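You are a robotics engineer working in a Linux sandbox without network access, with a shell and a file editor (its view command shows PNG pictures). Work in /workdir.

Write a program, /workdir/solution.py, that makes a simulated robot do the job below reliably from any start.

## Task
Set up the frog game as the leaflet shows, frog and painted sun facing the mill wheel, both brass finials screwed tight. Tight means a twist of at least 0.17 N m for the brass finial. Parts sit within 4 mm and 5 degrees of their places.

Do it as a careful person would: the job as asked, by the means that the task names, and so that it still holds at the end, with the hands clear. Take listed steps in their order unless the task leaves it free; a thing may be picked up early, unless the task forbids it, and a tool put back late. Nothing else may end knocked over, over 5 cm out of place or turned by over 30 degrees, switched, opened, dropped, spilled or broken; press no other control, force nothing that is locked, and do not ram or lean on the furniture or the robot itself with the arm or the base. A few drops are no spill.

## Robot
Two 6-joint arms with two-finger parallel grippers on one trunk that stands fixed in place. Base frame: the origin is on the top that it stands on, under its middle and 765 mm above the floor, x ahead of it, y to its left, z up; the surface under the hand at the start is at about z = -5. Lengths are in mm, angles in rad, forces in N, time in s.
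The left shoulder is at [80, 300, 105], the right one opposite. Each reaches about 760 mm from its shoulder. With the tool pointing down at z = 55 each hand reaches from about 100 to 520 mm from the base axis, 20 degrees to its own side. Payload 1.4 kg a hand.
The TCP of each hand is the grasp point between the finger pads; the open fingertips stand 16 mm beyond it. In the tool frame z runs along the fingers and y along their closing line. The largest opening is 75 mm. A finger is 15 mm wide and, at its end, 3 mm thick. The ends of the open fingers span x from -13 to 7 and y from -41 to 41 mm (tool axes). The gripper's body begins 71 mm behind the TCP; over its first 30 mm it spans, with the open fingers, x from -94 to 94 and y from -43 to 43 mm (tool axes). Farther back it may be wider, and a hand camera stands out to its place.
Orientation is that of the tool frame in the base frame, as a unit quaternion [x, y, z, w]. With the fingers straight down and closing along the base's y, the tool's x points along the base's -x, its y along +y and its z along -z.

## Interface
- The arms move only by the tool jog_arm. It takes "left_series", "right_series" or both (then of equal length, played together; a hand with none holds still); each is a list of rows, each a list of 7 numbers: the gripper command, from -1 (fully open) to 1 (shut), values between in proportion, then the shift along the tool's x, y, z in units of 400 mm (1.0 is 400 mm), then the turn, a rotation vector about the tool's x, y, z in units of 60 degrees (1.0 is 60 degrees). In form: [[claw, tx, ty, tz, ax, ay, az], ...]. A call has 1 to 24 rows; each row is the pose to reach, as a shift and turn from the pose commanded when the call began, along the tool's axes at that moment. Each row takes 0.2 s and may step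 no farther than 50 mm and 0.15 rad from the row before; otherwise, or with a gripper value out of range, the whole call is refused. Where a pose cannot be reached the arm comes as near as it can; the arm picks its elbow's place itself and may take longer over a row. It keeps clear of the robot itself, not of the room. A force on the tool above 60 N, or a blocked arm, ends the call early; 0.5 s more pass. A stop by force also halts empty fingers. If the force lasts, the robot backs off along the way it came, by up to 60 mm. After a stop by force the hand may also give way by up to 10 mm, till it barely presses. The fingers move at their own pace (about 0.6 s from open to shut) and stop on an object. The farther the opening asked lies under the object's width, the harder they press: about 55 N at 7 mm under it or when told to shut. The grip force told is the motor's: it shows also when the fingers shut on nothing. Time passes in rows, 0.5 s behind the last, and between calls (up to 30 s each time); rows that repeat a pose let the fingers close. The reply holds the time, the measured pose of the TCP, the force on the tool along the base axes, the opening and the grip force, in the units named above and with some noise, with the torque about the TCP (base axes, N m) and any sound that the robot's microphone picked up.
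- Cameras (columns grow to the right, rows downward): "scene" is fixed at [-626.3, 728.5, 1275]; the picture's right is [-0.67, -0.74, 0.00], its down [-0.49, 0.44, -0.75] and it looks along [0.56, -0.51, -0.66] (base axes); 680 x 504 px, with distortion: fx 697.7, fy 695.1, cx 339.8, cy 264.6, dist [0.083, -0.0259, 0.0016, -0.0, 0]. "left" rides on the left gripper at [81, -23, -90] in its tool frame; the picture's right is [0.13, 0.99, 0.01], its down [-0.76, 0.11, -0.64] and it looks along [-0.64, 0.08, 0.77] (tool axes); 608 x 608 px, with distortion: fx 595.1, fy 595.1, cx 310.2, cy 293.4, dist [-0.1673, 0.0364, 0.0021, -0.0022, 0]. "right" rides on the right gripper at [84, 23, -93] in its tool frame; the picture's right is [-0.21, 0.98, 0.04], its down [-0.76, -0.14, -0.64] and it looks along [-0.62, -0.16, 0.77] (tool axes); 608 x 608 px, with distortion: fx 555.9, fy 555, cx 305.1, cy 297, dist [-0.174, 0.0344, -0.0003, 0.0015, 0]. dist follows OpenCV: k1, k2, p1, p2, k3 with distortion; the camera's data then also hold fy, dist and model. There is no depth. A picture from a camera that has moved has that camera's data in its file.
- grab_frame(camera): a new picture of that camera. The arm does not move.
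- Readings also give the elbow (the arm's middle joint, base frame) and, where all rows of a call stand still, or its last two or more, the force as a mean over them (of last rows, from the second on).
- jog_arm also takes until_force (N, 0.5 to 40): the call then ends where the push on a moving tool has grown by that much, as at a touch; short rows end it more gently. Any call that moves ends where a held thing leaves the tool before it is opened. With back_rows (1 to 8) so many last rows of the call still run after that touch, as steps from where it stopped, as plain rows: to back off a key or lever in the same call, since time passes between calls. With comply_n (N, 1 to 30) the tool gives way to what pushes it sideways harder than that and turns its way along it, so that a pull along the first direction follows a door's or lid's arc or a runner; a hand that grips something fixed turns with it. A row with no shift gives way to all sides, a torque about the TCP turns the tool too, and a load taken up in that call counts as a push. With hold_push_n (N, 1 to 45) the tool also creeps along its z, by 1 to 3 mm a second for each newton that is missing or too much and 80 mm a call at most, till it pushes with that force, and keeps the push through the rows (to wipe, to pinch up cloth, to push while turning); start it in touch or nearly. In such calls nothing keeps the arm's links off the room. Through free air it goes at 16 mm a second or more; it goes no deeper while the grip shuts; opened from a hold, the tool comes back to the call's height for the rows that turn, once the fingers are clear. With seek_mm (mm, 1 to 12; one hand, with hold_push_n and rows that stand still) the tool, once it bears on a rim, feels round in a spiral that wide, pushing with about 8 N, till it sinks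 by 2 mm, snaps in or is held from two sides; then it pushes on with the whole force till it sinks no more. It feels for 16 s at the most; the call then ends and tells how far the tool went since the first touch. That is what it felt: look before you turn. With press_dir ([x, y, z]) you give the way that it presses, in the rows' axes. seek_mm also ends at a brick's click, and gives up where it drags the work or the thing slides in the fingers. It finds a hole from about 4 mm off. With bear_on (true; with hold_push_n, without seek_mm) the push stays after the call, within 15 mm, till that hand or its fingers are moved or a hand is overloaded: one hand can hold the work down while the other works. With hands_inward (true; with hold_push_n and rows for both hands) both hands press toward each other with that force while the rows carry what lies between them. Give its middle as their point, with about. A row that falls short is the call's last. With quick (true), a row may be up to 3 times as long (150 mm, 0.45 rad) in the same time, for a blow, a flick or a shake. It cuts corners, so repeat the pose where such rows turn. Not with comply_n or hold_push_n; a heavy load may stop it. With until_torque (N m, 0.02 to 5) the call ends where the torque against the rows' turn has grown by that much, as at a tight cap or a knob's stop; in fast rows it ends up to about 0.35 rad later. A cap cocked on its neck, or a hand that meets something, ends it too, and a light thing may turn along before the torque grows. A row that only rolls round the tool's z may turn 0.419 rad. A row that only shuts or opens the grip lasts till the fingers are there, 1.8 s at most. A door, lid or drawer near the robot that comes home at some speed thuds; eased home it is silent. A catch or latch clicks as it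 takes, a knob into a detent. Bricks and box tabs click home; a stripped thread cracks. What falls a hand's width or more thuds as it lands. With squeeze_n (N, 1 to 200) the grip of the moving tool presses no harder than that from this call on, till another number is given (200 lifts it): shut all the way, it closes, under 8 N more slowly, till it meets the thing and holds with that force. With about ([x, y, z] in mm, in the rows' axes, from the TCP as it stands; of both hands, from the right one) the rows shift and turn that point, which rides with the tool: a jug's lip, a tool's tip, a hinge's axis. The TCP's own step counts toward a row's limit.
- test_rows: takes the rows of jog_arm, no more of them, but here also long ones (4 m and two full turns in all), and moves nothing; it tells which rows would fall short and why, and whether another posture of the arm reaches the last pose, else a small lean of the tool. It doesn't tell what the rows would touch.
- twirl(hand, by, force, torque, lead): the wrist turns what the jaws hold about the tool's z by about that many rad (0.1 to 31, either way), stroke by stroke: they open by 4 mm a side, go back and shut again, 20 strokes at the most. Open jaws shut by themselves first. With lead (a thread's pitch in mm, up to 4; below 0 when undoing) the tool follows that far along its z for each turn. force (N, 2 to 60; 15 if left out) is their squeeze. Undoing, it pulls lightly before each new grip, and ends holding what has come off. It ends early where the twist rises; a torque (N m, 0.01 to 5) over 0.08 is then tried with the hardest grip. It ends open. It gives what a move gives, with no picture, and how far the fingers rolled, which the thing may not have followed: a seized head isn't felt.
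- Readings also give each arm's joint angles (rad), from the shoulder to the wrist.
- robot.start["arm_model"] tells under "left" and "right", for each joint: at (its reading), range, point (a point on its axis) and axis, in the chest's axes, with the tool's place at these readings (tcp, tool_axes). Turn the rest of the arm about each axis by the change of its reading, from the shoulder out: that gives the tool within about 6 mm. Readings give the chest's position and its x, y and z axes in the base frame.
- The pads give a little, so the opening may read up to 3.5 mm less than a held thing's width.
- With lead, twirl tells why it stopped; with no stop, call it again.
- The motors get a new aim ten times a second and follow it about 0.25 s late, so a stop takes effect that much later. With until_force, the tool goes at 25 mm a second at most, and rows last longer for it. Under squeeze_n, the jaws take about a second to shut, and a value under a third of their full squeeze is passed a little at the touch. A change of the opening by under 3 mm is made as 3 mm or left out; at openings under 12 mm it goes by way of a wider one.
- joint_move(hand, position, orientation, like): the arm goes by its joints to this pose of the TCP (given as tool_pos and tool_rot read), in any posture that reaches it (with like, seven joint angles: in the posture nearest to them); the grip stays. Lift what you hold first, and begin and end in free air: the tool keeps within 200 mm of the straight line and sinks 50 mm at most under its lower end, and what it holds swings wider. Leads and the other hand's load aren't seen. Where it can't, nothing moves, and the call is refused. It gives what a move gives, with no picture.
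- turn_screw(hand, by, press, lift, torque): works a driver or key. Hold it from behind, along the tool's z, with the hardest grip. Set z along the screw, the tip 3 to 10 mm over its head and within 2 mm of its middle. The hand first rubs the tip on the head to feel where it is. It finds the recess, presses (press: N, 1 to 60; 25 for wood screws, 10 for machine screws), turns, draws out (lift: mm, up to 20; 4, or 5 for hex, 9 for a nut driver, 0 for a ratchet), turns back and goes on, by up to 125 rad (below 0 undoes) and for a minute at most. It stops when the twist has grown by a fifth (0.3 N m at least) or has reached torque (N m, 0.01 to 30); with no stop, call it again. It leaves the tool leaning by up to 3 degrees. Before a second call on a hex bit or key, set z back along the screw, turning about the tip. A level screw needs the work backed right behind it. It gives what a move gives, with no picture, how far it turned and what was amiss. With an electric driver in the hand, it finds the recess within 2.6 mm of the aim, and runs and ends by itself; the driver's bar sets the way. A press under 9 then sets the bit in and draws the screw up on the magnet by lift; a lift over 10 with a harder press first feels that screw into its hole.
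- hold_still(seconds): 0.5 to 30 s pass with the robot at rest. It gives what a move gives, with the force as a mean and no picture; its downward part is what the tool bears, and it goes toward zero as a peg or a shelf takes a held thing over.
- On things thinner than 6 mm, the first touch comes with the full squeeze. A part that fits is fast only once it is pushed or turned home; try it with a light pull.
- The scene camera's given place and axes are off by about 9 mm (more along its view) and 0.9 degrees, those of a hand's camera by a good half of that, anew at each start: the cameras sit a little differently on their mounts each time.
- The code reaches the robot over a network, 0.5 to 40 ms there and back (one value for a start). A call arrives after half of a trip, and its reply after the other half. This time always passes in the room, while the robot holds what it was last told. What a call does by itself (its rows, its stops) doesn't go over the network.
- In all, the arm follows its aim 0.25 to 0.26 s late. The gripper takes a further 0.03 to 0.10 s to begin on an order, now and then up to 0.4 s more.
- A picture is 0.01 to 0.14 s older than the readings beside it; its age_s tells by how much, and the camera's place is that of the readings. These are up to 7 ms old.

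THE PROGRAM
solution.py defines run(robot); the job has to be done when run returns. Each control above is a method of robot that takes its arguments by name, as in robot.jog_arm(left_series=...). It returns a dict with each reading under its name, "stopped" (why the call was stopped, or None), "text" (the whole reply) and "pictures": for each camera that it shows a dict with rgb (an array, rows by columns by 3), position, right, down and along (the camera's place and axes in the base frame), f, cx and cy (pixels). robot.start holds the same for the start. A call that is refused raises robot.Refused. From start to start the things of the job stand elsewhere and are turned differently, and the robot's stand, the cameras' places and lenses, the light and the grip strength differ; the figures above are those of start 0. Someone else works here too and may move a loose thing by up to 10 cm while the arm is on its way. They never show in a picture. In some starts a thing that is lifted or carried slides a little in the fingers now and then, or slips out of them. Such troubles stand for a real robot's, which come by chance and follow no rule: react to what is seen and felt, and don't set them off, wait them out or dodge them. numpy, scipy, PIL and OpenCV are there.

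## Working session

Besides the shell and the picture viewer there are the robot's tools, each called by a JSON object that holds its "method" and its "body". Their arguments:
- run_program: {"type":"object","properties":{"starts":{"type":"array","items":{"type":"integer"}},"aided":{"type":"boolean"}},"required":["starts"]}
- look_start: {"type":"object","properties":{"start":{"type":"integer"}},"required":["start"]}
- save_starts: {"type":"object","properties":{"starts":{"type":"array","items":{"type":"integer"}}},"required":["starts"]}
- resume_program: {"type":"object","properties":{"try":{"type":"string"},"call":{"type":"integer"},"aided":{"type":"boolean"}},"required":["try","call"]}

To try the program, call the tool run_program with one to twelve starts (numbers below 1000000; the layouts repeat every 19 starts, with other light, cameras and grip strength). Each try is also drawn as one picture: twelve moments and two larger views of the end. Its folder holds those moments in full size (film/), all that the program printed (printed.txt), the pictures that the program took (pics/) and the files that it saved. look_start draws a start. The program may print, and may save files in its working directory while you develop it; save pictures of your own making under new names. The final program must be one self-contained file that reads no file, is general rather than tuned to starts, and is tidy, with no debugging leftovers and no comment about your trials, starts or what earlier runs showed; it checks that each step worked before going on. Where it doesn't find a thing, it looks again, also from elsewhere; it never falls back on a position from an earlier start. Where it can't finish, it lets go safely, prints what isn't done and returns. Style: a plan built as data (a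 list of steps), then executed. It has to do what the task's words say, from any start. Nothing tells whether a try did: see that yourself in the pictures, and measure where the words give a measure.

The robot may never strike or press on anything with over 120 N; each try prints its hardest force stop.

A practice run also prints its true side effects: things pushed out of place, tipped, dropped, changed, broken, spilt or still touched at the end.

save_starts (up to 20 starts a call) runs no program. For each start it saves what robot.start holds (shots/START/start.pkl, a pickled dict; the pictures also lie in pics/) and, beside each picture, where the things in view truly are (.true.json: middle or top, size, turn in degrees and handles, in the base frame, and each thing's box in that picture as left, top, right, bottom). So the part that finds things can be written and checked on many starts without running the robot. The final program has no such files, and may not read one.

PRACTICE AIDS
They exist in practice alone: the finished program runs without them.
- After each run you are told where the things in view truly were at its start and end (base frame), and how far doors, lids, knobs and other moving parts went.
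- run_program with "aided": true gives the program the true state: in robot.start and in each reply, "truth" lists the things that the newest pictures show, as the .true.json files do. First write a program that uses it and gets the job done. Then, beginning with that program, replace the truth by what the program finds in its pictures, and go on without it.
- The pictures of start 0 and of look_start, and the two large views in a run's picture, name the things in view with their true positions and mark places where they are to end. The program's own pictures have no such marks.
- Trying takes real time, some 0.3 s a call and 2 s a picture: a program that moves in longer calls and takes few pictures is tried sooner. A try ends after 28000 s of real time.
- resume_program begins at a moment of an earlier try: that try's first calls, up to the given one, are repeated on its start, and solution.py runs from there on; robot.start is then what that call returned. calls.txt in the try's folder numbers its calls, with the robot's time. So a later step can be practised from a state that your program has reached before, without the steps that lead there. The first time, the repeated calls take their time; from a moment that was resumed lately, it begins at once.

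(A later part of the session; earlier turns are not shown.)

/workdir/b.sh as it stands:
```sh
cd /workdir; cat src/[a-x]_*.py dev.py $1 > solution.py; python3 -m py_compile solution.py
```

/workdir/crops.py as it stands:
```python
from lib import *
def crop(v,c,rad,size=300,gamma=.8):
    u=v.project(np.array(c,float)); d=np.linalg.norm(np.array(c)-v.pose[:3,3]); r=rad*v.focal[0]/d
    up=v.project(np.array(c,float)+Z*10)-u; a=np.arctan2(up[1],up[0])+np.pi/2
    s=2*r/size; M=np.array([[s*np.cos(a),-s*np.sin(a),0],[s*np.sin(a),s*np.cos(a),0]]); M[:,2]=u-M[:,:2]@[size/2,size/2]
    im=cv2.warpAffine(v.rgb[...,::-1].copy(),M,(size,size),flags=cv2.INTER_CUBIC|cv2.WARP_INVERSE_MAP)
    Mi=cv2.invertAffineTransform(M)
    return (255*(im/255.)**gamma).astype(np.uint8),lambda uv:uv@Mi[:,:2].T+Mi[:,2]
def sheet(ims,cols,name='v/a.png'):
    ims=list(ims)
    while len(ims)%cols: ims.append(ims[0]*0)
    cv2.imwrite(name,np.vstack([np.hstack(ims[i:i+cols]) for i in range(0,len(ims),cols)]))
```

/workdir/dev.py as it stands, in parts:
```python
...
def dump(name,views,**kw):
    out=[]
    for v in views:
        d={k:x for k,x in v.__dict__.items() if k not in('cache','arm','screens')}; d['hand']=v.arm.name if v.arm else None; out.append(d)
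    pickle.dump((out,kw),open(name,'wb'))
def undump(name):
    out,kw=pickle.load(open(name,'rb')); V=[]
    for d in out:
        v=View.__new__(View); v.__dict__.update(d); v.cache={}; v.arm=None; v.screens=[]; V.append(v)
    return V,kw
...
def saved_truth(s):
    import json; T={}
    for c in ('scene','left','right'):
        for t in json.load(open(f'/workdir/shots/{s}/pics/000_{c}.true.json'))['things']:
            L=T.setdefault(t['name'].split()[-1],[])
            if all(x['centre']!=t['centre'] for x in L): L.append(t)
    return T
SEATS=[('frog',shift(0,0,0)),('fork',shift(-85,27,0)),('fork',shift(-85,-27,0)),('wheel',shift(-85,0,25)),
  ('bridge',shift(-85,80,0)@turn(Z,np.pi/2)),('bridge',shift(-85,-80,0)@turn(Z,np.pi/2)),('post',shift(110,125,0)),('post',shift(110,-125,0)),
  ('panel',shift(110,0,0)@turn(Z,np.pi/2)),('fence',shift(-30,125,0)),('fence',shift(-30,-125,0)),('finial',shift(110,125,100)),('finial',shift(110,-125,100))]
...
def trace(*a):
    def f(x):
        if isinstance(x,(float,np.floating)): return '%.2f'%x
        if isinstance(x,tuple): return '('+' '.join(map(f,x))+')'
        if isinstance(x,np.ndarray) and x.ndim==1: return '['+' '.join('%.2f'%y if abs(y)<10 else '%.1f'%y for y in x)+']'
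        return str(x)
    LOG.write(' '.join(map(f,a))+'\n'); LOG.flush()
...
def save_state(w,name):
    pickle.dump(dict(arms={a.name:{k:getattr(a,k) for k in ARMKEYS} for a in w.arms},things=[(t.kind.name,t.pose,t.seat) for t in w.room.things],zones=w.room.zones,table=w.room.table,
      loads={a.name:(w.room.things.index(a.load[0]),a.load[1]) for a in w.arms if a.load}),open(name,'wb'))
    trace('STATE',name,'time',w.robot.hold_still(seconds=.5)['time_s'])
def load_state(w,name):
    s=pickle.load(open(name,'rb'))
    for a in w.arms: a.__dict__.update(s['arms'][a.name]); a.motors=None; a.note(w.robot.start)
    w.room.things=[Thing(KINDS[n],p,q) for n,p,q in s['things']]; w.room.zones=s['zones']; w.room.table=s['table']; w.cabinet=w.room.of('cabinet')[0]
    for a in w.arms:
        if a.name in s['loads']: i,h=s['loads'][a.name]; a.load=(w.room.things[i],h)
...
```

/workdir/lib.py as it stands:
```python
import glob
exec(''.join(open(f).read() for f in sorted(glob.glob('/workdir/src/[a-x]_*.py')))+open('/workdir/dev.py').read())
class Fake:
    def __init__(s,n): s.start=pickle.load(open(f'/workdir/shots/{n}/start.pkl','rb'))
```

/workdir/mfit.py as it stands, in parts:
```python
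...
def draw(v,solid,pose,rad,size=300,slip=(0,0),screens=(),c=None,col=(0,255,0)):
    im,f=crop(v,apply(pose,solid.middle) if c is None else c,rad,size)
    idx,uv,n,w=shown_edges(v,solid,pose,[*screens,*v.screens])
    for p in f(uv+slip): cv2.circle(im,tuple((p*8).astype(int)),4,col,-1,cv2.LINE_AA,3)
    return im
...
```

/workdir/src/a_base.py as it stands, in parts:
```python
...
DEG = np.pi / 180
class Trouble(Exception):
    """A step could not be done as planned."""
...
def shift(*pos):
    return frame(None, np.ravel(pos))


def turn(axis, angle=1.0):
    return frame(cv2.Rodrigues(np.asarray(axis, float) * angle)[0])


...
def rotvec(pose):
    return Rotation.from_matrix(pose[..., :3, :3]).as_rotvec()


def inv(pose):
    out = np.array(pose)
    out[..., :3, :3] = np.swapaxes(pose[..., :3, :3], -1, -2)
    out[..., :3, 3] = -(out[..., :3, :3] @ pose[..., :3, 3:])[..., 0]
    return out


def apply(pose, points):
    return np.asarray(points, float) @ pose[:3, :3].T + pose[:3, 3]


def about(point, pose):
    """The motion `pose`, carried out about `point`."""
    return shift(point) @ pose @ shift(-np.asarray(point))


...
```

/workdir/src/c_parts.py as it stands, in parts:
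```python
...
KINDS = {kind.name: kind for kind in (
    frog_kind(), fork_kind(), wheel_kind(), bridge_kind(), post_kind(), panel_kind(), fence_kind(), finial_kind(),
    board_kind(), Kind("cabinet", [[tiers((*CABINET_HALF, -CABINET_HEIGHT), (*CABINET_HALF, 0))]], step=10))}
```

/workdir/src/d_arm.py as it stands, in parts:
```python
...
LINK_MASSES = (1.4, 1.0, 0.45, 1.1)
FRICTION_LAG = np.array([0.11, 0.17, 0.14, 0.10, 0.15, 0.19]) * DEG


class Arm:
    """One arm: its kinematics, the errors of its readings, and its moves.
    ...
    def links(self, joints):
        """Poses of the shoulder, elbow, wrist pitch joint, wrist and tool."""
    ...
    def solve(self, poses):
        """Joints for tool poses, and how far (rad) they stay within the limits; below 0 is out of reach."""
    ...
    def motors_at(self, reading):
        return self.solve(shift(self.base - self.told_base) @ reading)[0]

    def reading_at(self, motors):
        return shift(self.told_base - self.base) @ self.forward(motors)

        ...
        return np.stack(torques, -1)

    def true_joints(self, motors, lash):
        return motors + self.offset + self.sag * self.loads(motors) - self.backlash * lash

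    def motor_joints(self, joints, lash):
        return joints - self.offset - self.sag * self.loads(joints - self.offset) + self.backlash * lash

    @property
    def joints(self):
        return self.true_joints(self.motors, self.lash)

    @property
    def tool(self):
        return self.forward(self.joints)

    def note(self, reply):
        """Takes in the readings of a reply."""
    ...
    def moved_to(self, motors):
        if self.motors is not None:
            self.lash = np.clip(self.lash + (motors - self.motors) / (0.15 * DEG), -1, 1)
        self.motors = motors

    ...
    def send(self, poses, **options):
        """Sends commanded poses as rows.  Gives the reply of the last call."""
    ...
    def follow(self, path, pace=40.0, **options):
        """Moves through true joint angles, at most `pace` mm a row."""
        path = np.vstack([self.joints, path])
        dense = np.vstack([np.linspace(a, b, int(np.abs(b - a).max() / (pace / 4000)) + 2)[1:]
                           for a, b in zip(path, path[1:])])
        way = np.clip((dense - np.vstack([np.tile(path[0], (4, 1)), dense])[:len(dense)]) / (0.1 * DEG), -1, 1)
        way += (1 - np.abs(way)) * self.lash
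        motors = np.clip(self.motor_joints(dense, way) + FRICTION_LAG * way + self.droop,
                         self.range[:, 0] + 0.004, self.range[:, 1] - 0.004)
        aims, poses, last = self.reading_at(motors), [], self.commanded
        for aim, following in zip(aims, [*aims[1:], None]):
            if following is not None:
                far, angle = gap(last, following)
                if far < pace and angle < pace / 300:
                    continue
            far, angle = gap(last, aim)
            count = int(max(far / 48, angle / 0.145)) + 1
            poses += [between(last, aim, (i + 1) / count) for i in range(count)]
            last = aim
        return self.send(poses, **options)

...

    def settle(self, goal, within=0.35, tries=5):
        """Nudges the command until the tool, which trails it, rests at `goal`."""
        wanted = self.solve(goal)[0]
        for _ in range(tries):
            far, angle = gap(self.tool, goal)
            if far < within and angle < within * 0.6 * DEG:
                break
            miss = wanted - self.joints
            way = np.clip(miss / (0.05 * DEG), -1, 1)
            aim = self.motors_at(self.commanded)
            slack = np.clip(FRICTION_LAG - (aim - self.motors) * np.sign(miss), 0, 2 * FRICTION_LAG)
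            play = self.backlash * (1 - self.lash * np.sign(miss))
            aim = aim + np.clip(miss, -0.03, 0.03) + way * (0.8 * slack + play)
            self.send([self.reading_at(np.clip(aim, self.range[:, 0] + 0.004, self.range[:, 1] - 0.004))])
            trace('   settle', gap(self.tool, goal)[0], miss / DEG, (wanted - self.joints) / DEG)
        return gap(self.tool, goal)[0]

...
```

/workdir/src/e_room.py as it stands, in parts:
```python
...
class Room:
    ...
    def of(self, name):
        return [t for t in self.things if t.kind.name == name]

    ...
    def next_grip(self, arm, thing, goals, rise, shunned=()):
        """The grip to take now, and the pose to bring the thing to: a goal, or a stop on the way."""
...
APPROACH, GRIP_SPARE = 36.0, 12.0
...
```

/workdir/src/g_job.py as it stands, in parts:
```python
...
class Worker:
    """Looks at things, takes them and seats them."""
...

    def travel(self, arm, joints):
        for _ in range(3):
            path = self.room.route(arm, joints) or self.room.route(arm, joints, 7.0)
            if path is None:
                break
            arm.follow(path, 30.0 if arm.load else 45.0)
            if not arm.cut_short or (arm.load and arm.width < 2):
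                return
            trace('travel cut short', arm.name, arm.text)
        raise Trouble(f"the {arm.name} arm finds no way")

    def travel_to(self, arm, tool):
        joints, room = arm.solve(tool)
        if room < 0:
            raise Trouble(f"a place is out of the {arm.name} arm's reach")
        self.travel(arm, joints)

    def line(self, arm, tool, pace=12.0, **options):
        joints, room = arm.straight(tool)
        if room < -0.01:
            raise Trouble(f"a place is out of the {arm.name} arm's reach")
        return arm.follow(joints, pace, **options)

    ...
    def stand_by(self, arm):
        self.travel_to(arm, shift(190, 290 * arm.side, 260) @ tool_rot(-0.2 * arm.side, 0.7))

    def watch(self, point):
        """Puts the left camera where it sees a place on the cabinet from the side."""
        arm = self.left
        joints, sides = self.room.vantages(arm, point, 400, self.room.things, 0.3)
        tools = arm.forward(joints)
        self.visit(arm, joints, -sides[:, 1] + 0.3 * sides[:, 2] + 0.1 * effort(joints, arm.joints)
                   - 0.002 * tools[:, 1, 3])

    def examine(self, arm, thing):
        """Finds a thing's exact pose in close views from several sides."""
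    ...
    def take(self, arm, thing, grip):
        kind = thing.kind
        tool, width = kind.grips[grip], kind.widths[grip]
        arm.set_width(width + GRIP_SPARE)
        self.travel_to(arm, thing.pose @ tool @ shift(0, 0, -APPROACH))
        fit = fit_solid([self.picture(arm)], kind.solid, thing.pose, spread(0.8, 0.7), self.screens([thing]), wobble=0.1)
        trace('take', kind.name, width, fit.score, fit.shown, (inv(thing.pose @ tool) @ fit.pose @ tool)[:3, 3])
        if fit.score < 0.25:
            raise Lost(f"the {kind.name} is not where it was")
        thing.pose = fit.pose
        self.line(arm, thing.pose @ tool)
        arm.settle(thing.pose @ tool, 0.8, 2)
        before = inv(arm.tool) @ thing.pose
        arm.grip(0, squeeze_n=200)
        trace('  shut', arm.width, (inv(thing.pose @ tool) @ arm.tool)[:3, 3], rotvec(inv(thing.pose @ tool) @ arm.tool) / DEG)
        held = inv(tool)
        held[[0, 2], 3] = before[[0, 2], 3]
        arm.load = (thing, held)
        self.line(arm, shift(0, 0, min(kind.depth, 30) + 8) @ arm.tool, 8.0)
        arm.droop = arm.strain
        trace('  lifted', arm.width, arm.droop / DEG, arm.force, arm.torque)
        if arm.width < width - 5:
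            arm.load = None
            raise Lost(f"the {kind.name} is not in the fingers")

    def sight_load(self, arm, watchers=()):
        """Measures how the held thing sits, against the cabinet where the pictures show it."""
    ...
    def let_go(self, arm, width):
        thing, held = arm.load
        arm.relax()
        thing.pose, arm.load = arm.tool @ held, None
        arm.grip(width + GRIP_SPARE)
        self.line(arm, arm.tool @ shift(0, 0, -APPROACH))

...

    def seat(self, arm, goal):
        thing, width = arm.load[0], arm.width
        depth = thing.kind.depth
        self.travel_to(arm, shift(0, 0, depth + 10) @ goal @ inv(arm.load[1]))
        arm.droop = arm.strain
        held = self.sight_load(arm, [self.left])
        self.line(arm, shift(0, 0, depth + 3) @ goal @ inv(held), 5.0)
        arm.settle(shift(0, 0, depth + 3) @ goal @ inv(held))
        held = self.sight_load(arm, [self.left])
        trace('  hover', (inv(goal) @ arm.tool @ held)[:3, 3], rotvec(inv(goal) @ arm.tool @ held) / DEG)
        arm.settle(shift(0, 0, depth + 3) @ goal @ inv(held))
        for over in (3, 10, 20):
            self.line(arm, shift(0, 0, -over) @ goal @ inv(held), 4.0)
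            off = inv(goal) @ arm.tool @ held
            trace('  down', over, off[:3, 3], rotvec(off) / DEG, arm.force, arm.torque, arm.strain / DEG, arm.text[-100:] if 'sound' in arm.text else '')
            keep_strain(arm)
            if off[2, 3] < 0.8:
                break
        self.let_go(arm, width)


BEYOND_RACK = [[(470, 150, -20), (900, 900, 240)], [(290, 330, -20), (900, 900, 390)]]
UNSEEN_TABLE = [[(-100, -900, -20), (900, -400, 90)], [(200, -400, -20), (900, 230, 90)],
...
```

```bash
cd /workdir; grep -E "STATE|fingers|calibr" -A0 runs/014_start0/log.txt | cut -c1-250; grep -A1 calibrated runs/014_start0/log.txt | tail -1; cat > t11.py <<'E'
from lib import *
rec,cab,mount=pickle.load(open('runs/014_start0/rec.pkl','rb')); R=Arm(Fake(0),'right')
h=len(rec)//2
for part in (rec[:h],rec[h:]):
    rows=[]
    for d,C,A,j,m,lash,cam,on,F,Tq in part:
        if on is None: continue
        true=cab@on@inv(mount)@shift(0,0,100); est=cam@inv(mount)@shift(0,0,100)
        rows.append(np.r_[d,A[:3,3]-C[:3,3],true[:3,3]-est[:3,3],rotvec(true@inv(est))/DEG,(R.motors_at(C)-m)[0]/DEG,lash[0],j[0]/DEG,m[0]/DEG])
    rows=np.array(rows); rows[:,6:12]-=rows[:,6:12].mean(0); rows[:,14:]-=rows[0,14:]
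    print(len(rows),'std',rows.std(0))
    print(rows[:38,[1,4,6,7,8,11,12,13,14,15]])
E
python3 t11.py
```

```text
fingers left 0.83 [7.54 -0.95 -3.04] [0.23 -0.01 0.26]
--
fingers right 0.73 [1.97 5.80 2.79] [-0.44 -0.23 -0.52]
calibrated 22 [0.78 0.65 0.74 1.24 0.90 0.63 0.94 0.98 1.81 0.86 1.23 1.25 1.06 0.84 0.58 0.26 0.25 0.96 0.35 0.75 0.85 0.76]
--
STATE s0.pkl time 110.10
([-0.36 0.02 -0.12 0.51 -0.51 -4.21] [0.00 -0.01 0.06 -0.05 -1.29 0.73] [0.08 0.04 -0.00 0.00 0.02 0.05] [0.02 0.28 0.12] [-8.72 2.78 1.25]) ([0.67 0.07 0.19 5.89 0.98 3.15] [-0.00 0.04 0.08 -0.05 0.87 0.44] [0.09 0.03 0.00 0.00 0.00 0.04] [0.05 -0.28 0.50] [8.80 -2.90 -1.25])
53 std [1.05 2.41 0.77 0.61 0.68 0.67 0.23 0.6  0.13 0.01 0.02 0.1  0.14 0.69 0.39 0.4 ]
[[ 0.    1.11  0.19 -0.38  0.14 -0.07 -0.26  1.    0.    0.  ]
 [ 0.7   0.31  0.07 -0.14  0.1  -0.04 -0.08  0.69 -0.11 -0.05]
 [ 1.4   0.31  0.1  -0.69 -0.05 -0.1  -0.06  1.    0.    0.06]
 [ 2.1  -0.49  0.1  -0.5  -0.05 -0.1   0.1   0.77  0.    0.02]
 [ 2.8   0.11  0.23 -0.71  0.01 -0.1   0.06  1.    0.11  0.2 ]
 [ 3.5  -0.19  0.17 -0.75  0.07 -0.11  0.12  1.    0.17  0.26]
 [ 4.2  -0.89  0.47 -0.95  0.1  -0.09  0.14  1.    0.17  0.37]
 [ 4.9  -0.29  0.34 -0.39 -0.02 -0.09  0.18  1.    0.4   0.46]
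 [ 5.   -0.39  0.35 -0.39 -0.02 -0.09  0.2   0.99  0.4   0.46]
 [ 4.3  -0.19  0.17  0.04 -0.02 -0.02  0.16  0.4   0.29  0.37]
 [ 3.6   0.61  0.17  0.06 -0.01 -0.02  0.03  0.39  0.29  0.37]
 [ 2.9   0.61 -0.25  0.44 -0.26  0.06 -0.02 -0.15  0.17  0.29]
 [ 2.2   1.31 -0.24  0.44 -0.26  0.07 -0.14 -0.16  0.17  0.29]
 [ 1.5   1.31 -0.47  1.04 -0.14  0.15 -0.11 -0.48  0.11  0.13]
 [ 0.8   1.01  0.15 -0.11 -0.   -0.03 -0.19  0.13  0.    0.08]
 [ 0.1   0.31 -0.24  0.97  0.02  0.15  0.03 -0.54 -0.29 -0.27]
 [-0.6   0.21 -0.29  0.63 -0.32  0.13 -0.07 -0.46 -0.4  -0.3 ]
 [-1.3   1.01 -0.28  0.65 -0.21  0.13 -0.2  -0.43 -0.4  -0.29]
 [-2.    1.21 -0.25  0.65 -0.23  0.13 -0.26 -0.31 -0.52 -0.37]
 [-2.7   1.61 -0.25  0.81  0.09  0.14 -0.28 -0.6  -0.52 -0.48]
 [-3.4   0.61 -0.24  0.97  0.08  0.15 -0.06 -1.   -0.8  -0.82]
 [-4.1   1.31 -0.25  0.87  0.09  0.15 -0.21 -0.88 -0.8  -0.8 ]
 [-4.8   1.31 -0.4   0.54  0.    0.14 -0.23 -0.59 -0.97 -0.92]
 [-5.    0.51 -0.12  0.71  0.    0.14 -0.08 -0.47 -1.2  -1.11]
 [-4.3   0.71  0.13  0.08 -0.    0.04 -0.08  0.43 -0.97 -0.97]
 [-3.6   0.01  0.02  0.05 -0.    0.03  0.05  0.38 -0.97 -0.98]
 [-2.9  -0.39 -0.07 -0.32  0.05 -0.04  0.11  0.85 -0.97 -0.91]
 [-2.2  -0.79  0.01 -0.62  0.07 -0.1   0.16  1.   -0.92 -0.82]
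 [-1.5  -0.69  0.22 -0.62  0.   -0.11  0.14  1.   -0.69 -0.67]
 [-0.8  -0.89  0.21 -0.68  0.02 -0.1   0.16  1.   -0.57 -0.57]
 [-0.1  -0.89  0.32 -0.56  0.13 -0.08  0.18  1.   -0.52 -0.46]
 [-0.2  -0.59  0.09 -0.48 -0.01 -0.09  0.2   0.67 -0.52 -0.51]
 [-0.8  -0.28  0.   -0.31 -0.02 -0.05  0.13  0.41 -0.57 -0.55]
 [ 1.42 -1.31  0.28 -0.84 -0.01 -0.11  0.24  1.   -0.52 -0.38]
 [-0.93  0.05  0.32 -0.36  0.03 -0.1   0.16  0.51 -0.52 -0.45]
 [-0.33 -0.16  0.18 -0.34 -0.03 -0.09  0.18  0.89 -0.17 -0.24]
 [-0.82  0.03  0.    0.02  0.06 -0.02  0.    0.3  -0.29 -0.33]
 [ 1.56 -0.75  0.27 -0.64  0.01 -0.12  0.12  1.   -0.17 -0.14]]
53 std [1.1  2.43 0.88 0.63 0.7  0.87 0.2  0.75 0.11 0.02 0.01 0.09 0.17 0.74 0.51 0.51]
[[ 0.    1.48 -0.22  0.89 -0.06  0.17 -0.21 -0.15  0.    0.  ]
 [ 0.7   1.68 -0.17  0.4  -0.07  0.12 -0.14  0.4   0.17  0.08]
 [ 1.4   0.58 -0.02 -0.2  -0.02  0.   -0.01  0.61  0.17  0.11]
 [ 2.1   0.38  0.15 -0.83  0.02 -0.09  0.01  0.63  0.29  0.25]
 [ 2.8  -0.32  0.16 -0.83  0.04 -0.1   0.17  0.62  0.29  0.25]
 [ 3.5  -0.62  0.26 -0.88 -0.05 -0.1   0.22  0.7   0.4   0.36]
 [ 4.2  -0.62  0.04 -0.85 -0.   -0.09  0.19  0.86  0.57  0.54]
 [ 4.9  -1.42  0.05 -0.77  0.01 -0.09  0.38  0.7   0.57  0.51]
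 [ 5.   -1.12  0.07 -0.81  0.01 -0.09  0.3   1.    0.69  0.61]
 [ 4.3  -0.42  0.06 -0.8   0.02 -0.09  0.15  1.    0.69  0.61]
 [ 3.6   0.28  0.07 -0.8   0.01 -0.1  -0.01  1.    0.69  0.61]
 [ 2.9   0.38 -0.12 -0.16  0.02 -0.01 -0.06  0.31  0.57  0.5 ]
 [ 2.2   1.08 -0.11 -0.16  0.02 -0.01 -0.22  0.31  0.57  0.5 ]
 [ 1.5   1.28 -0.29  0.38 -0.17  0.07 -0.29 -0.23  0.52  0.42]
 [ 0.8   0.38 -0.35  0.9   0.    0.11 -0.15 -1.    0.17  0.12]
 [ 0.1   0.08  0.16  0.83 -0.09  0.1  -0.11 -0.83  0.   -0.08]
 [-0.6   0.78  0.16  0.84 -0.09  0.1  -0.27 -0.82  0.   -0.08]
 [-1.3   0.08 -0.2   0.71 -0.07  0.08 -0.13 -0.7  -0.29 -0.38]
 [-2.    0.28 -0.26  1.04 -0.09  0.09 -0.1  -1.   -0.4  -0.56]
 [-2.7   0.28 -0.08  0.8   0.09  0.09 -0.2  -0.88 -0.63 -0.62]
 [-3.4  -0.42 -0.08  0.57  0.11  0.07 -0.07 -0.04 -0.92 -0.91]
 [-4.1   0.38  0.04  0.47  0.09  0.07 -0.25  0.14 -0.92 -0.89]
 [-4.8  -0.12 -0.15  0.87  0.12  0.05 -0.02 -0.62 -1.2  -1.28]
 [-5.    0.28 -0.18  0.76  0.11  0.05 -0.09 -0.49 -1.09 -1.26]
 [-4.3  -0.52 -0.18  0.76  0.1   0.05  0.07 -0.49 -1.09 -1.26]
 [-3.6   0.08  0.13 -0.53 -0.03 -0.09  0.01  0.65 -0.92 -1.03]
 [-2.9  -0.72  0.14 -0.45 -0.03 -0.08  0.19  0.5  -1.03 -1.05]
 [-2.2  -0.62  0.19 -1.03  0.07 -0.12  0.11  1.   -0.8  -0.82]
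 [-1.5  -1.22  0.19 -1.14  0.06 -0.13  0.25  1.   -0.8  -0.8 ]
 [-0.8  -1.02  0.35 -0.55  0.06 -0.08  0.31  0.99 -0.63 -0.7 ]
 [-0.1  -1.22  0.15 -0.91  0.01 -0.11  0.33  0.91 -0.52 -0.56]
 [ 1.98 -0.5   0.08 -0.74 -0.12 -0.08  0.2   0.55  0.   -0.1 ]
 [ 0.08  0.61  0.19 -0.37  0.   -0.04  0.08  0.63  0.   -0.09]
 [-0.93  1.01 -0.03  1.08  0.14  0.1  -0.16 -1.   -0.23 -0.34]
 [-0.99  0.38  0.05 -0.16 -0.22 -0.03 -0.1  -0.24 -0.23 -0.22]
 [ 3.   -0.02  0.19 -0.74  0.07 -0.07  0.07  0.71  0.52  0.38]
 [-0.57  0.55 -0.44  0.74 -0.22  0.09 -0.13 -0.86 -0.11 -0.16]
 [ 0.95 -0.76  0.09  0.34 -0.21  0.06  0.16 -0.17  0.   -0.05]]
```

```bash
cd /workdir; python3 - <<'E'
import re
s=open('src/d_arm.py').read()
s=s.replace("(motors - self.motors) / (0.15 * DEG)","(motors - self.motors) / (0.12 * DEG)")
s=s.replace("        way += (1 - np.abs(way)) * self.lash\n","")
a=s.index("    def settle("); b=s.index("    @property\n    def strain")
s=s[:a]+'''    def shake(self, goal, size=1.0, push=None):
        """Goes to a pose close by with a fading wiggle, which works the joints through their friction."""
        motors = self.motor_joints(self.solve(goal)[0], 0) + self.droop + (0 if push is None else self.yielding(*push))
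        motors = np.clip(motors + size * WIGGLE, self.range[:, 0] + 0.004, self.range[:, 1] - 0.004)
        return self.send(list(self.reading_at(motors)))

    def trim(self, goal, point, gains):
        """Shifts later commands by shares of what a point on the tool misses at `goal`.  Gives the miss."""
        miss, askew = apply(goal, point) - apply(self.tool, point), rotvec(goal @ inv(self.tool))
        askew *= max(0, 1 - 0.3 * DEG / (np.linalg.norm(askew) + 1e-9)) * gains[0]
        better = shift(miss * gains) @ about(apply(goal, point), turn(askew)) @ goal
        self.droop = np.clip(self.droop + self.solve(better)[0] - self.solve(goal)[0], -0.1, 0.1)
        return miss

    def settle(self, goal, point=(0, 0, 0), within=0.5, tries=4):
        """Brings a point on the tool to rest where `goal` puts it."""
        for _ in range(tries):
            self.shake(goal)
            miss = self.trim(goal, point, np.full(3, 0.7))
            trace('   settle', miss, rotvec(goal @ inv(self.tool)) / DEG, self.lash[0])
            if np.linalg.norm(miss * [1, 1, 0.4]) < within:
                break

    def jacobian(self, point):
        """How a point of the tool, given in the base frame, shifts and turns with each joint."""
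        shoulder, elbow, pitch, wrist, _ = self.links(self.joints)
        axes = np.array([Z, *[shoulder[:3, 1]] * 3, wrist[:3, 0], wrist[:3, 2]])
        pivots = np.array([self.base, *[f[:3, 3] for f in (shoulder, elbow, pitch, wrist, wrist)]])
        return np.c_[np.cross(axes, point - pivots), axes]

    def yielding(self, point, force, torque=(0, 0, 0)):
        """How far the joints' commands must lead for the tool to put a force and a torque on a point."""
        return self.jacobian(point) @ np.r_[np.asarray(force) / 1000, torque] / STIFFNESS

'''+s[b:]
s=s.replace('''0.15, 0.19]) * DEG
''','''0.15, 0.19]) * DEG
STIFFNESS = np.array([80, 80, 80, 10, 10, 10.0])
WIGGLE = np.outer([1, -0.85, 0.7, -0.6, 0.5, -0.4, 0.3, -0.2, 0.1, 0], [0.45, 0.5, -0.5, -0.5, 0.5, 0.5]) * DEG
''')
open('src/d_arm.py','w').write(s)
s=open('src/g_job.py').read()
s=s.replace('''        self.line(arm, thing.pose @ tool)
        arm.settle(thing.pose @ tool, 0.8, 2)
''','''        self.line(arm, thing.pose @ tool)
''')
s=s.replace('''        self.travel_to(arm, thing.pose @ tool @ shift(0, 0, -APPROACH))
''','''        self.travel_to(arm, thing.pose @ tool @ shift(0, 0, -APPROACH))
        arm.shake(thing.pose @ tool @ shift(0, 0, -APPROACH))
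''')
s=s.replace("        arm.droop = arm.strain\n","")
a=s.index("    def seat("); b=s.index("BEYOND_RACK = ")
s=s[:a]+'''    def enter(self, arm, goal):
        """Finds the seat's mouth with the held thing.  Gives how the thing sits on the tool."""
        depth = arm.load[0].kind.depth
        tip = np.array([0, 0, -depth])
        self.travel_to(arm, shift(0, 0, depth + 12) @ goal @ inv(arm.load[1]))
        held = self.sight_load(arm, [self.left])
        for attempt in range(6):
            self.line(arm, shift(0, 0, depth + 6) @ goal @ inv(held), 5.0)
            for _ in range(4):
                arm.settle(shift(0, 0, depth + 6) @ goal @ inv(held), apply(held, tip), 0.7, 3)
                held = self.sight_load(arm, [self.left])
                off = apply(arm.tool @ held, tip) - apply(goal, tip)
                trace('  hover', off, rotvec(inv(goal) @ arm.tool @ held) / DEG)
                if np.hypot(*off[:2]) < 0.6:
                    break
            for height in (3, 1, -2, -6):
                self.line(arm, shift(0, 0, depth + height) @ goal @ inv(held), 2.0)
                arm.trim(shift(0, 0, depth + height) @ goal @ inv(held), apply(held, tip), np.array([0.5, 0.5, 0.5]) * (height > 0))
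                off = apply(arm.tool @ held, tip) - apply(goal, tip)
                trace('  down', height, off - depth * Z, rotvec(inv(goal) @ arm.tool @ held) / DEG, arm.force)
            if off[2] < depth - 3:
                return held
        raise Trouble("no way in")

    def seat(self, arm, goal):
        thing, width = arm.load[0], arm.width
        held = self.enter(arm, goal)
        self.lower(arm, goal, held)
        self.let_go(arm, width)

    def lower(self, arm, goal, held):
        height, stuck = (inv(goal) @ arm.tool @ held)[2, 3], 0
        while height > 0.7 and stuck < 4:
            aim = shift(0, 0, max(height - 7, -2)) @ goal @ inv(held)
            if stuck:
                arm.shake(aim, 1.0, ((arm.tool @ held)[:3, 3], -2.0 * stuck * Z))
            else:
                self.line(arm, aim, 4.0)
            off = inv(goal) @ arm.tool @ held
            trace('  lower', stuck, off[:3, 3], rotvec(off) / DEG, arm.force, arm.torque)
            height, stuck = off[2, 3], stuck + 1 if off[2, 3] > height - 2.5 else 0
        return height


'''+s[b:]
s=s.replace('''    def travel(self, arm, joints):
''','''    def travel(self, arm, joints):
        arm.droop = np.zeros(6)
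''')
open('src/g_job.py','w').write(s)
E
grep -n "110.1 s" runs/014_start0/calls.txt; sed -n 1,3p runs/014_start0/calls.txt;  sed -n 58,66p runs/014_start0/calls.txt
cat > ex7.py <<'E'
def main(robot):
    w=Worker(robot); load_state(w,'/workdir/runs/014_start0/s0.pkl'); R,L=w.arms; cab=w.cabinet.pose; room=w.room; rec=[]
    for name,seat in SEATS[6:8]:
        th=[t for t in room.of(name) if t.seat is None][0]; K=th.kind; goals=np.array([cab@seat@t for t in K.twins])
        trace('=====',name); w.stand_by(L)
        w.examine(R,th); g,P,done=room.next_grip(R,th,goals,K.depth+12); w.take(R,th,g)
        w.travel_to(R,shift(0,0,60)@P@inv(R.load[1])); w.watch(apply(P,[0,0,40])); width=R.width
        for k in range(3):
            held=w.enter(R,P); w.lower(R,P,held)
            if k<2: w.line(R,shift(0,0,40)@P@inv(held),6)
        C=R.commanded; q=R.motors_at(C)
        for j in range(6):
            for s in (1,-1):
                R.send([R.reading_at(q+s*np.eye(6)[j]*[1.2,1.2,1.2,3,3,3][j]*DEG)]); rec.append((j,R.motors_at(R.commanded)-R.motors,R.jacobian(R.tool[:3,3])@np.r_[R.force/1000,R.torque]*[1,1,1,1,1,1]))
                trace('kp',j,rec[-1][1]/DEG,rec[-1][2])
        R.send([C]); w.lower(R,P,held)
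        w.let_go(R,width); th.seat=seat; th.pose=P
    w.stand_by(L); w.stand_by(R); save_state(w,'s1.pkl'); pickle.dump(rec,open('rec.pkl','wb'))
E
sh b.sh ex7.py
```

```text
62:62 110.1 s hold_still
1 1.1 s jog_arm
2 2.3 s jog_arm
3 5.3 s jog_arm
58 102.2 s grab_frame
59 104.7 s jog_arm
60 104.8 s grab_frame
61 108.7 s jog_arm
62 110.1 s hold_still
63 111.8 s jog_arm
64 112.5 s jog_arm
65 112.6 s grab_frame
66 113.3 s jog_arm
```

{"method": "resume_program", "body": {"try": "014_start0", "call": 62, "aided": true}}

```text
start 0: the program ran to its end; ended at 110 s after 0 calls; force stops 0; side effects: none; picture: runs/015_start0/film.png
truly, at the start (base frame, mm): frog game cabinet middle [431.0, -191.0, 26.0], turned -88.0 degrees; grooved post middle [227.0, -6.0, 73.0], turned 91.0 degrees; side fence middle [289.0, 118.0, 59.0], turned -86.0 degrees; mill fork middle [364.0, -384.0, 30.0], turned -88.0 degrees; arched bridge middle [198.0, -594.0, 10.0], turned -136.0 degrees; grooved post middle [367.0, 3.0, 73.0], turned 94.0 degrees; side fence middle [293.0, 58.0, 59.0], turned -86.0 degrees; mill fork middle [358.0, -420.0, 29.0], turned 8.0 degrees; arched bridge middle [337.0, -570.0, 12.0], turned 53.0 degrees; sun panel middle [295.0, 172.0, 70.0], turned -171.0 degrees; mill wheel middle [502.0, -530.0, 20.0], turned -81.0 degrees; brass frog middle [258.0, -418.0, 38.0], turned 92.0 degrees; brass finial middle [513.0, -435.0, 20.0], turned 106.0 degrees; brass finial middle [231.0, -364.0, 20.0], turned 125.0 degrees; unsealed sauce bottle middle [527.0, 358.0, 102.0], turned 55.0 degrees; frog board middle [357.0, -474.0, 11.0], turned -88.0 degrees
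truly, at the end (base frame, mm): frog game cabinet middle [431.0, -191.0, 26.0], turned -88.0 degrees; grooved post middle [227.0, -6.0, 73.0], turned 91.0 degrees; mill fork middle [364.0, -384.0, 30.0], turned -88.0 degrees; arched bridge middle [198.0, -594.0, 10.0], turned -136.0 degrees; grooved post middle [367.0, 3.0, 73.0], turned 94.0 degrees; side fence middle [293.0, 58.0, 59.0], turned -86.0 degrees; mill fork middle [358.0, -420.0, 29.0], turned 8.0 degrees; arched bridge middle [337.0, -570.0, 12.0], turned 53.0 degrees; sun panel middle [295.0, 172.0, 70.0], turned -171.0 degrees; mill wheel middle [502.0, -530.0, 20.0], turned -81.0 degrees; brass frog middle [258.0, -418.0, 38.0], turned 92.0 degrees; brass finial middle [513.0, -435.0, 20.0], turned 106.0 degrees; brass finial middle [231.0, -364.0, 20.0], turned 125.0 degrees; capper bell middle [347.0, 496.0, 260.0], slid to -0.0 (shut 0.0, open 20.0); fence board middle [291.0, 88.0, 14.0], turned -86.0 degrees; crown capper middle [347.0, 511.0, 180.0], turned 2.0 degrees
truly, parts that move: capper bell slides from 0 (shut) to 20 (open) mm: -0 at the start, -0 to -0 on the way, -0 at the end
n run
    try: main(robot)
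         ~~~~^^^^^^^
  File "solution.py", line 1527, in main
    w=Worker(robot); load_state(w,'/workdir/runs/014_start0/s0.pkl'); R,L=w.arms; cab=w.cabinet.pose; room=w.room; rec=[]
  File "solution.py", line 1177, in __init__
    self.right, self.left = self.arms = Arm(robot, "right"), Arm(robot, "left")
                                        ~~~^^^^^^^^^^^^^^^^
  File "solution.py", line 695, in __init__
    self.told_mount = inv(self.read) @ View(start["pictures"][name]).told
                                            ~~~~~~~~~~~~~~~~~^^^^^^
KeyError: 'right'
```

```bash
cd /workdir; cat >> dev.py <<'E'
def resumed(robot,name):
    robot.start['pictures']=pickle.load(open('/workdir/shots/0/start.pkl','rb'))['pictures']
    w=Worker(robot); load_state(w,'/workdir/runs/'+name); return w
E
sed -i "s#w=Worker(robot); load_state(w,'/workdir/runs/014_start0/s0.pkl');#w=resumed(robot,'014_start0/s0.pkl');#" ex7.py; sh b.sh ex7.py
```

```text
(no output)
```

{"method": "resume_program", "body": {"try": "014_start0", "call": 62}}

```text
start 0: the program ran to its end; ended at 256 s after 107 calls; force stops 0; side effects: sp post0 is still touched; picture: runs/016_start0/film.png
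truly, at the start (base frame, mm): frog game cabinet middle [431.0, -191.0, 26.0], turned -88.0 degrees; grooved post middle [227.0, -6.0, 73.0], turned 91.0 degrees; side fence middle [289.0, 118.0, 59.0], turned -86.0 degrees; mill fork middle [364.0, -384.0, 30.0], turned -88.0 degrees; arched bridge middle [198.0, -594.0, 10.0], turned -136.0 degrees; grooved post middle [367.0, 3.0, 73.0], turned 94.0 degrees; side fence middle [293.0, 58.0, 59.0], turned -86.0 degrees; mill fork middle [358.0, -420.0, 29.0], turned 8.0 degrees; arched bridge middle [337.0, -570.0, 12.0], turned 53.0 degrees; sun panel middle [295.0, 172.0, 70.0], turned -171.0 degrees; mill wheel middle [502.0, -530.0, 20.0], turned -81.0 degrees; brass frog middle [258.0, -418.0, 38.0], turned 92.0 degrees; brass finial middle [513.0, -435.0, 20.0], turned 106.0 degrees; brass finial middle [231.0, -364.0, 20.0], turned 125.0 degrees; unsealed sauce bottle middle [527.0, 358.0, 102.0], turned 55.0 degrees; frog board middle [357.0, -474.0, 11.0], turned -88.0 degrees
truly, at the end (base frame, mm): frog game cabinet middle [431.0, -191.0, 26.0], turned -88.0 degrees; grooved post middle [534.0, -58.0, 125.0], turned 2.0 degrees; side fence middle [289.0, 118.0, 59.0], turned -86.0 degrees; mill fork middle [364.0, -384.0, 30.0], turned -88.0 degrees; arched bridge middle [198.0, -594.0, 10.0], turned -136.0 degrees; grooved post middle [367.0, 3.0, 73.0], turned 94.0 degrees; side fence middle [293.0, 58.0, 59.0], turned -86.0 degrees; mill fork middle [358.0, -420.0, 29.0], turned 8.0 degrees; arched bridge middle [337.0, -570.0, 12.0], turned 53.0 degrees; sun panel middle [295.0, 172.0, 70.0], turned -171.0 degrees; mill wheel middle [502.0, -530.0, 20.0], turned -81.0 degrees; brass frog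 middle [258.0, -418.0, 38.0], turned 92.0 degrees; brass finial middle [513.0, -435.0, 20.0], turned 106.0 degrees; brass finial middle [231.0, -364.0, 20.0], turned 125.0 degrees; bread roll middle [644.0, 115.0, 26.0]; unsealed sauce bottle middle [527.0, 358.0, 102.0], turned 55.0 degrees
truly, parts that move: capper bell slides from 0 (shut) to 20 (open) mm: -0 at the start, -0 to -0 on the way, -0 at the end
Traceback (most recent call last):
  File "solution.py", line 1523, in run
    try: main(robot)
         ~~~~^^^^^^^
  File "solution.py", line 1537, in main
    held=w.enter(R,P); w.lower(R,P,held)
  File "solution.py", line 1410, in enter
    raise Trouble("no way in")
<run_path>.Trouble: no way in
```

```bash
cd /workdir; head -62 runs/016_start0/log.txt | cut -c1-150; grep "down -6" runs/016_start0/log.txt; cat mfit.py | head -60
```

```text
===== post
examine post 0.83 1654.94 (6.39 0.02) [1.22 1.29 2.13 2.84 1.03 -0.47]
take post 26 0.68 540.24 [0.11 -1.25 -0.67]
  shut 25.20 [0.51 -0.47 0.05] [0.02 0.04 -0.08]
  lifted 25.20 [0.00 0.00 0.00 0.00 0.00 0.00] [-0.10 -0.80 -2.20] [0.01 0.00 0.00]
  register right 17 17 [1.40 0.41 0.99]
  register left 504 598 [1.35 2.38 -1.92]
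  load post 0.81 936.00 [-0.96 0.19 -0.39] [-0.41 0.43 -0.33] [0.19 0.11 -0.11 0.02]
   settle [1.75 2.41 3.49] [0.24 -0.54 0.02] 0.82
   settle [0.99 -0.01 1.91] [0.06 -0.44 -0.22] 1.00
   settle [0.37 -0.30 1.81] [0.15 -0.42 -0.19] 1.00
  register right 17 17 [1.67 0.54 1.21]
  register left 509 603 [1.36 2.34 -1.85]
  load post 0.80 931.01 [0.13 0.02 -0.13] [0.01 0.06 0.03] [0.14 0.12 -0.14 0.02]
  hover [-0.12 0.45 31.9] [0.37 0.13 0.10]
  down 3 [-1.14 -0.24 2.10] [0.59 0.25 0.15] [3.50 1.80 0.20]
  down 1 [-0.41 -0.10 1.73] [0.36 0.14 -0.29] [3.30 2.10 1.40]
  down -2 [-0.36 1.84 1.83] [0.08 -0.12 -0.09] [7.80 3.80 3.30]
  down -6 [1.14 1.62 1.14] [-0.43 -0.30 -0.16] [-5.30 -3.20 -1.80]
   settle [-0.15 -0.22 1.12] [0.21 -0.07 -0.10] -0.80
  register right 17 17 [1.08 0.62 0.69]
  register left 509 604 [1.30 2.38 -1.82]
  load post 0.81 934.23 [-0.03 0.03 0.01] [-0.00 -0.05 -0.12] [0.16 0.16 -0.14 0.00]
  hover [0.70 -0.35 32.4] [-0.01 0.28 0.07]
   settle [-0.11 -0.31 -3.45] [0.00 0.03 -0.01] -1.00
   settle [-0.02 -0.83 1.34] [-0.11 0.07 0.13] -0.03
   settle [-0.45 -0.34 0.26] [0.07 0.04 0.02] -0.48
  register right 17 17 [1.12 0.67 0.69]
  register left 508 605 [1.33 2.33 -1.86]
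  load post 0.82 935.01 [-0.11 -0.03 0.09] [-0.02 0.03 -0.02] [0.10 0.12 -0.11 0.00]
  hover [0.43 0.33 33.4] [-0.01 0.03 -0.02]
  down 3 [-0.22 0.15 1.86] [0.18 0.12 0.01] [3.90 3.30 1.60]
  down 1 [-0.03 0.29 1.85] [-0.04 0.02 0.02] [5.30 4.30 3.10]
  down -2 [-0.09 0.16 1.45] [-0.08 0.01 0.02] [3.40 0.70 2.40]
  down -6 [0.39 -0.20 1.76] [-0.56 -0.25 -0.05] [8.40 6.20 5.80]
   settle [-0.59 0.44 -1.64] [-0.20 0.12 0.08] -1.00
   settle [0.50 0.84 1.35] [-0.02 -0.05 0.11] 0.61
   settle [0.09 1.02 0.91] [0.08 0.06 0.17] 1.00
  register right 17 17 [1.32 0.60 0.89]
  register left 510 603 [1.32 2.35 -1.85]
  load post 0.82 934.94 [-0.00 0.00 -0.02] [0.03 0.02 -0.03] [0.13 0.09 -0.11 0.02]
  hover [0.12 -0.83 33.0] [-0.09 0.07 -0.23]
   settle [-0.69 -0.61 -2.96] [0.03 0.10 0.04] 1.00
   settle [0.55 0.08 3.53] [0.19 0.01 -0.01] 1.00
   settle [-0.94 -1.10 -2.96] [0.03 0.10 0.00] 0.54
  register right 15 15 [1.39 0.63 0.90]
  register left 516 609 [1.31 2.32 -1.87]
  load post 0.81 935.64 [0.10 0.00 -0.05] [0.01 -0.01 0.02] [0.14 0.12 -0.14 0.02]
  hover [0.90 1.13 36.4] [-0.13 0.01 -0.06]
   settle [0.74 0.35 2.64] [0.20 -0.07 -0.08] -0.42
   settle [-0.05 0.20 -1.24] [0.12 0.11 -0.01] -0.63
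  register right 16 16 [1.65 0.57 1.16]
  register left 518 608 [1.32 2.31 -1.88]
  load post 0.81 935.23 [-0.04 0.01 0.00] [0.02 0.04 -0.04] [0.18 0.13 -0.15 0.02]
  hover [0.45 -0.31 35.3] [-0.13 0.18 -0.06]
  down 3 [-0.32 -0.81 2.17] [0.03 0.31 -0.10] [7.60 4.90 3.90]
  down 1 [-0.18 0.06 1.88] [-0.00 0.13 0.06] [2.50 2.50 1.10]
  down -2 [0.06 -0.17 1.67] [-0.37 0.00 0.00] [1.90 1.00 2.40]
  down -6 [1.49 1.22 1.19] [-0.79 -0.29 0.07] [1.00 1.20 3.40]
   settle [-0.18 -0.25 -0.45] [0.17 -0.03 0.08] 0.17
  register right 16 16 [1.35 0.58 0.90]
  register left 511 606 [1.38 2.28 -1.88]
  down -6 [1.14 1.62 1.14] [-0.43 -0.30 -0.16] [-5.30 -3.20 -1.80]
  down -6 [0.39 -0.20 1.76] [-0.56 -0.25 -0.05] [8.40 6.20 5.80]
  down -6 [1.49 1.22 1.19] [-0.79 -0.29 0.07] [1.00 1.20 3.40]
  down -6 [0.72 -0.04 1.34] [-0.67 -0.27 -0.05] [0.00 0.50 1.30]
  down -6 [0.43 -0.39 1.28] [-0.37 -0.02 -0.06] [5.60 3.30 7.30]
  down -6 [0.70 1.07 1.26] [-0.76 -0.50 0.19] [1.50 1.50 3.40]
from crops import *
def draw(v,solid,pose,rad,size=300,slip=(0,0),screens=(),c=None,col=(0,255,0)):
    im,f=crop(v,apply(pose,solid.middle) if c is None else c,rad,size)
    idx,uv,n,w=shown_edges(v,solid,pose,[*screens,*v.screens])
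    for p in f(uv+slip): cv2.circle(im,tuple((p*8).astype(int)),4,col,-1,cv2.LINE_AA,3)
    return im
def bundle(build,p0,sig,groups,reaches=(10,8,6,4,3,3,2,2,2),wobble=.6,step=1.5,verbose=True):
    """groups: list of dict(views,pose,doubt,screens). fits shape params + poses + slips"""
    names=list(p0); p=np.array([p0[k] for k in names],float); pz=p.copy(); sg=np.array([sig.get(k,sig['*']) for k in names]); P=len(p)
    B=lambda p:build(type('P',(),dict(zip(names,p))))
    for g in groups: g['free']=np.zeros(6); g['slips']=np.zeros((len(g['views']),2)); g['p0']=g['pose']
    N=P+sum(6+2*len(g['views']) for g in groups)
    for reach in reaches:
        S=Solid(B(p),step); dC=np.stack([(np.vstack(B(p+e*sg*1e-3))-S.corners)/1e-3 for e in np.eye(P)],-1)
        rows=[]; o=P; now=[(p-pz)/sg]
        offsets=np.arange(-np.ceil(reach/.7)-1,np.ceil(reach/.7)+1.1)*.7
        for g in groups:
            placed=g['pose']=g['p0']@twist(g['doubt']@g['free']); now+=[g['free'],g['slips'].ravel()]; g['px']=[]
            for k,v in enumerate(g['views']):
                sc=wobble*v.focal[0]/np.linalg.norm(v.pose[:3,3]-placed[:3,3]); g['px'].append(sc*g['slips'][k])
                idx,uv,n,w=shown_edges(v,S,placed,[*g.get('screens',()),*v.screens])
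                if len(idx)<4: continue
                st=edge_profiles(v,uv+sc*g['slips'][k],n,offsets)
                f,h,_=peak(st,offsets,np.exp(-.9*(offsets/reach)**2)/np.sqrt(st+.02))
                seen=inv(v.pose)@placed
                gr=pose_jacobian(v,apply(seen,S.points[idx]),n)[:,:3]@seen[:3,:3]
                J=np.zeros((len(idx),N)); e=S.edges[idx]; u=e[:,2,None,None]
                J[:,:P]=np.einsum('ni,nip->np',gr,(1-u)*dC[e[:,0].astype(int)]+u*dC[e[:,1].astype(int)])
                J[:,o:o+6]=np.c_[gr,np.cross(S.points[idx],gr)]@g['doubt']; J[:,o+6+2*k:o+8+2*k]=sc*n
                rows.append((J,f,w,np.clip((h-v.grain)/(2*v.grain),0,1)))
            o+=6+2*len(g['views'])
        J,f,w,t=(np.concatenate(r) for r in zip(*rows)); now=np.concatenate(now); d=np.zeros(N)
        for _ in range(4):
            pull=w*t/(1+(3*(J@d-f)/reach)**2)/reach
            info=(J.T*pull)@J+np.eye(N); d=np.linalg.solve(info,(J.T*pull)@f-now)
        p=p+d[:P]*sg; o=P
        for g in groups:
            g['free']=g['free']+d[o:o+6]; n=2*len(g['views']); g['slips']=g['slips']+d[o+6:o+6+n].reshape(-1,2); o+=6+n
    sd=np.sqrt(np.diag(np.linalg.inv(info)))[:P]*sg
    if verbose: print('score %.2f'%((w*t*np.exp(-.5*((J@d-f)/.9)**2)).sum()/w.sum()),', '.join('%s=%.2f(%.2f)'%a for a in zip(names,p,sd)))
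    return dict(zip(names,p.round(2).tolist())),Solid(B(p),step)
def show(S,groups,rad,size=300): return [draw(v,S,g['pose'],rad,size,px,g.get('screens',())) for g in groups for v,px in zip(g['views'],g['px'])]
def D(*a): return np.diag(np.array(a,float)*[1,1,1,DEG,DEG,DEG])
def fingers(w):
    f=np.array([(x,w/2+y*t,z) for x,z,t in((7,15,3),(-13,15,3),(-55,-35,16),(-94,-52,30),(7,-52,30),(7,-25,12)) for y in(0,1)],float)
    return mirrored(f,Y)+[block((-94,7),(-68,68),(-85,-56))]
```

```bash
cd /workdir; cat > t11.py <<'E'
from mfit import *
for s in (0,1,2): print([ (t['size'],t['foot_top_z']) for t in saved_truth(s)['post']])
V,kw=undump('runs/016_start0/views.pkl'); N={v.n:v for v in V}; S=KINDS['post'].solid; ims=[]
ns,name,pose,slips,sc=kw['fits'][3]
for n in ns:
    v=N[n]; c=apply(pose,[0,0,-20])
    ims+=[cv2.resize(v.rgb[...,::-1],(400,400)),crop(v,c,30,400)[0],draw(v,S,pose,30,400,c=c)]
sheet(ims,3)
E
python3 t11.py
```

```text
[([26.0, 26.0, 137.0], [5.0, 142.0]), ([26.0, 26.0, 137.0], [5.0, 142.0])]
[([26.0, 26.0, 137.0], [10.0, 147.0]), ([26.0, 26.0, 137.0], [10.0, 147.0])]
[([26.0, 26.0, 137.0], [6.0, 143.0]), ([26.0, 26.0, 137.0], [6.0, 143.0])]
```

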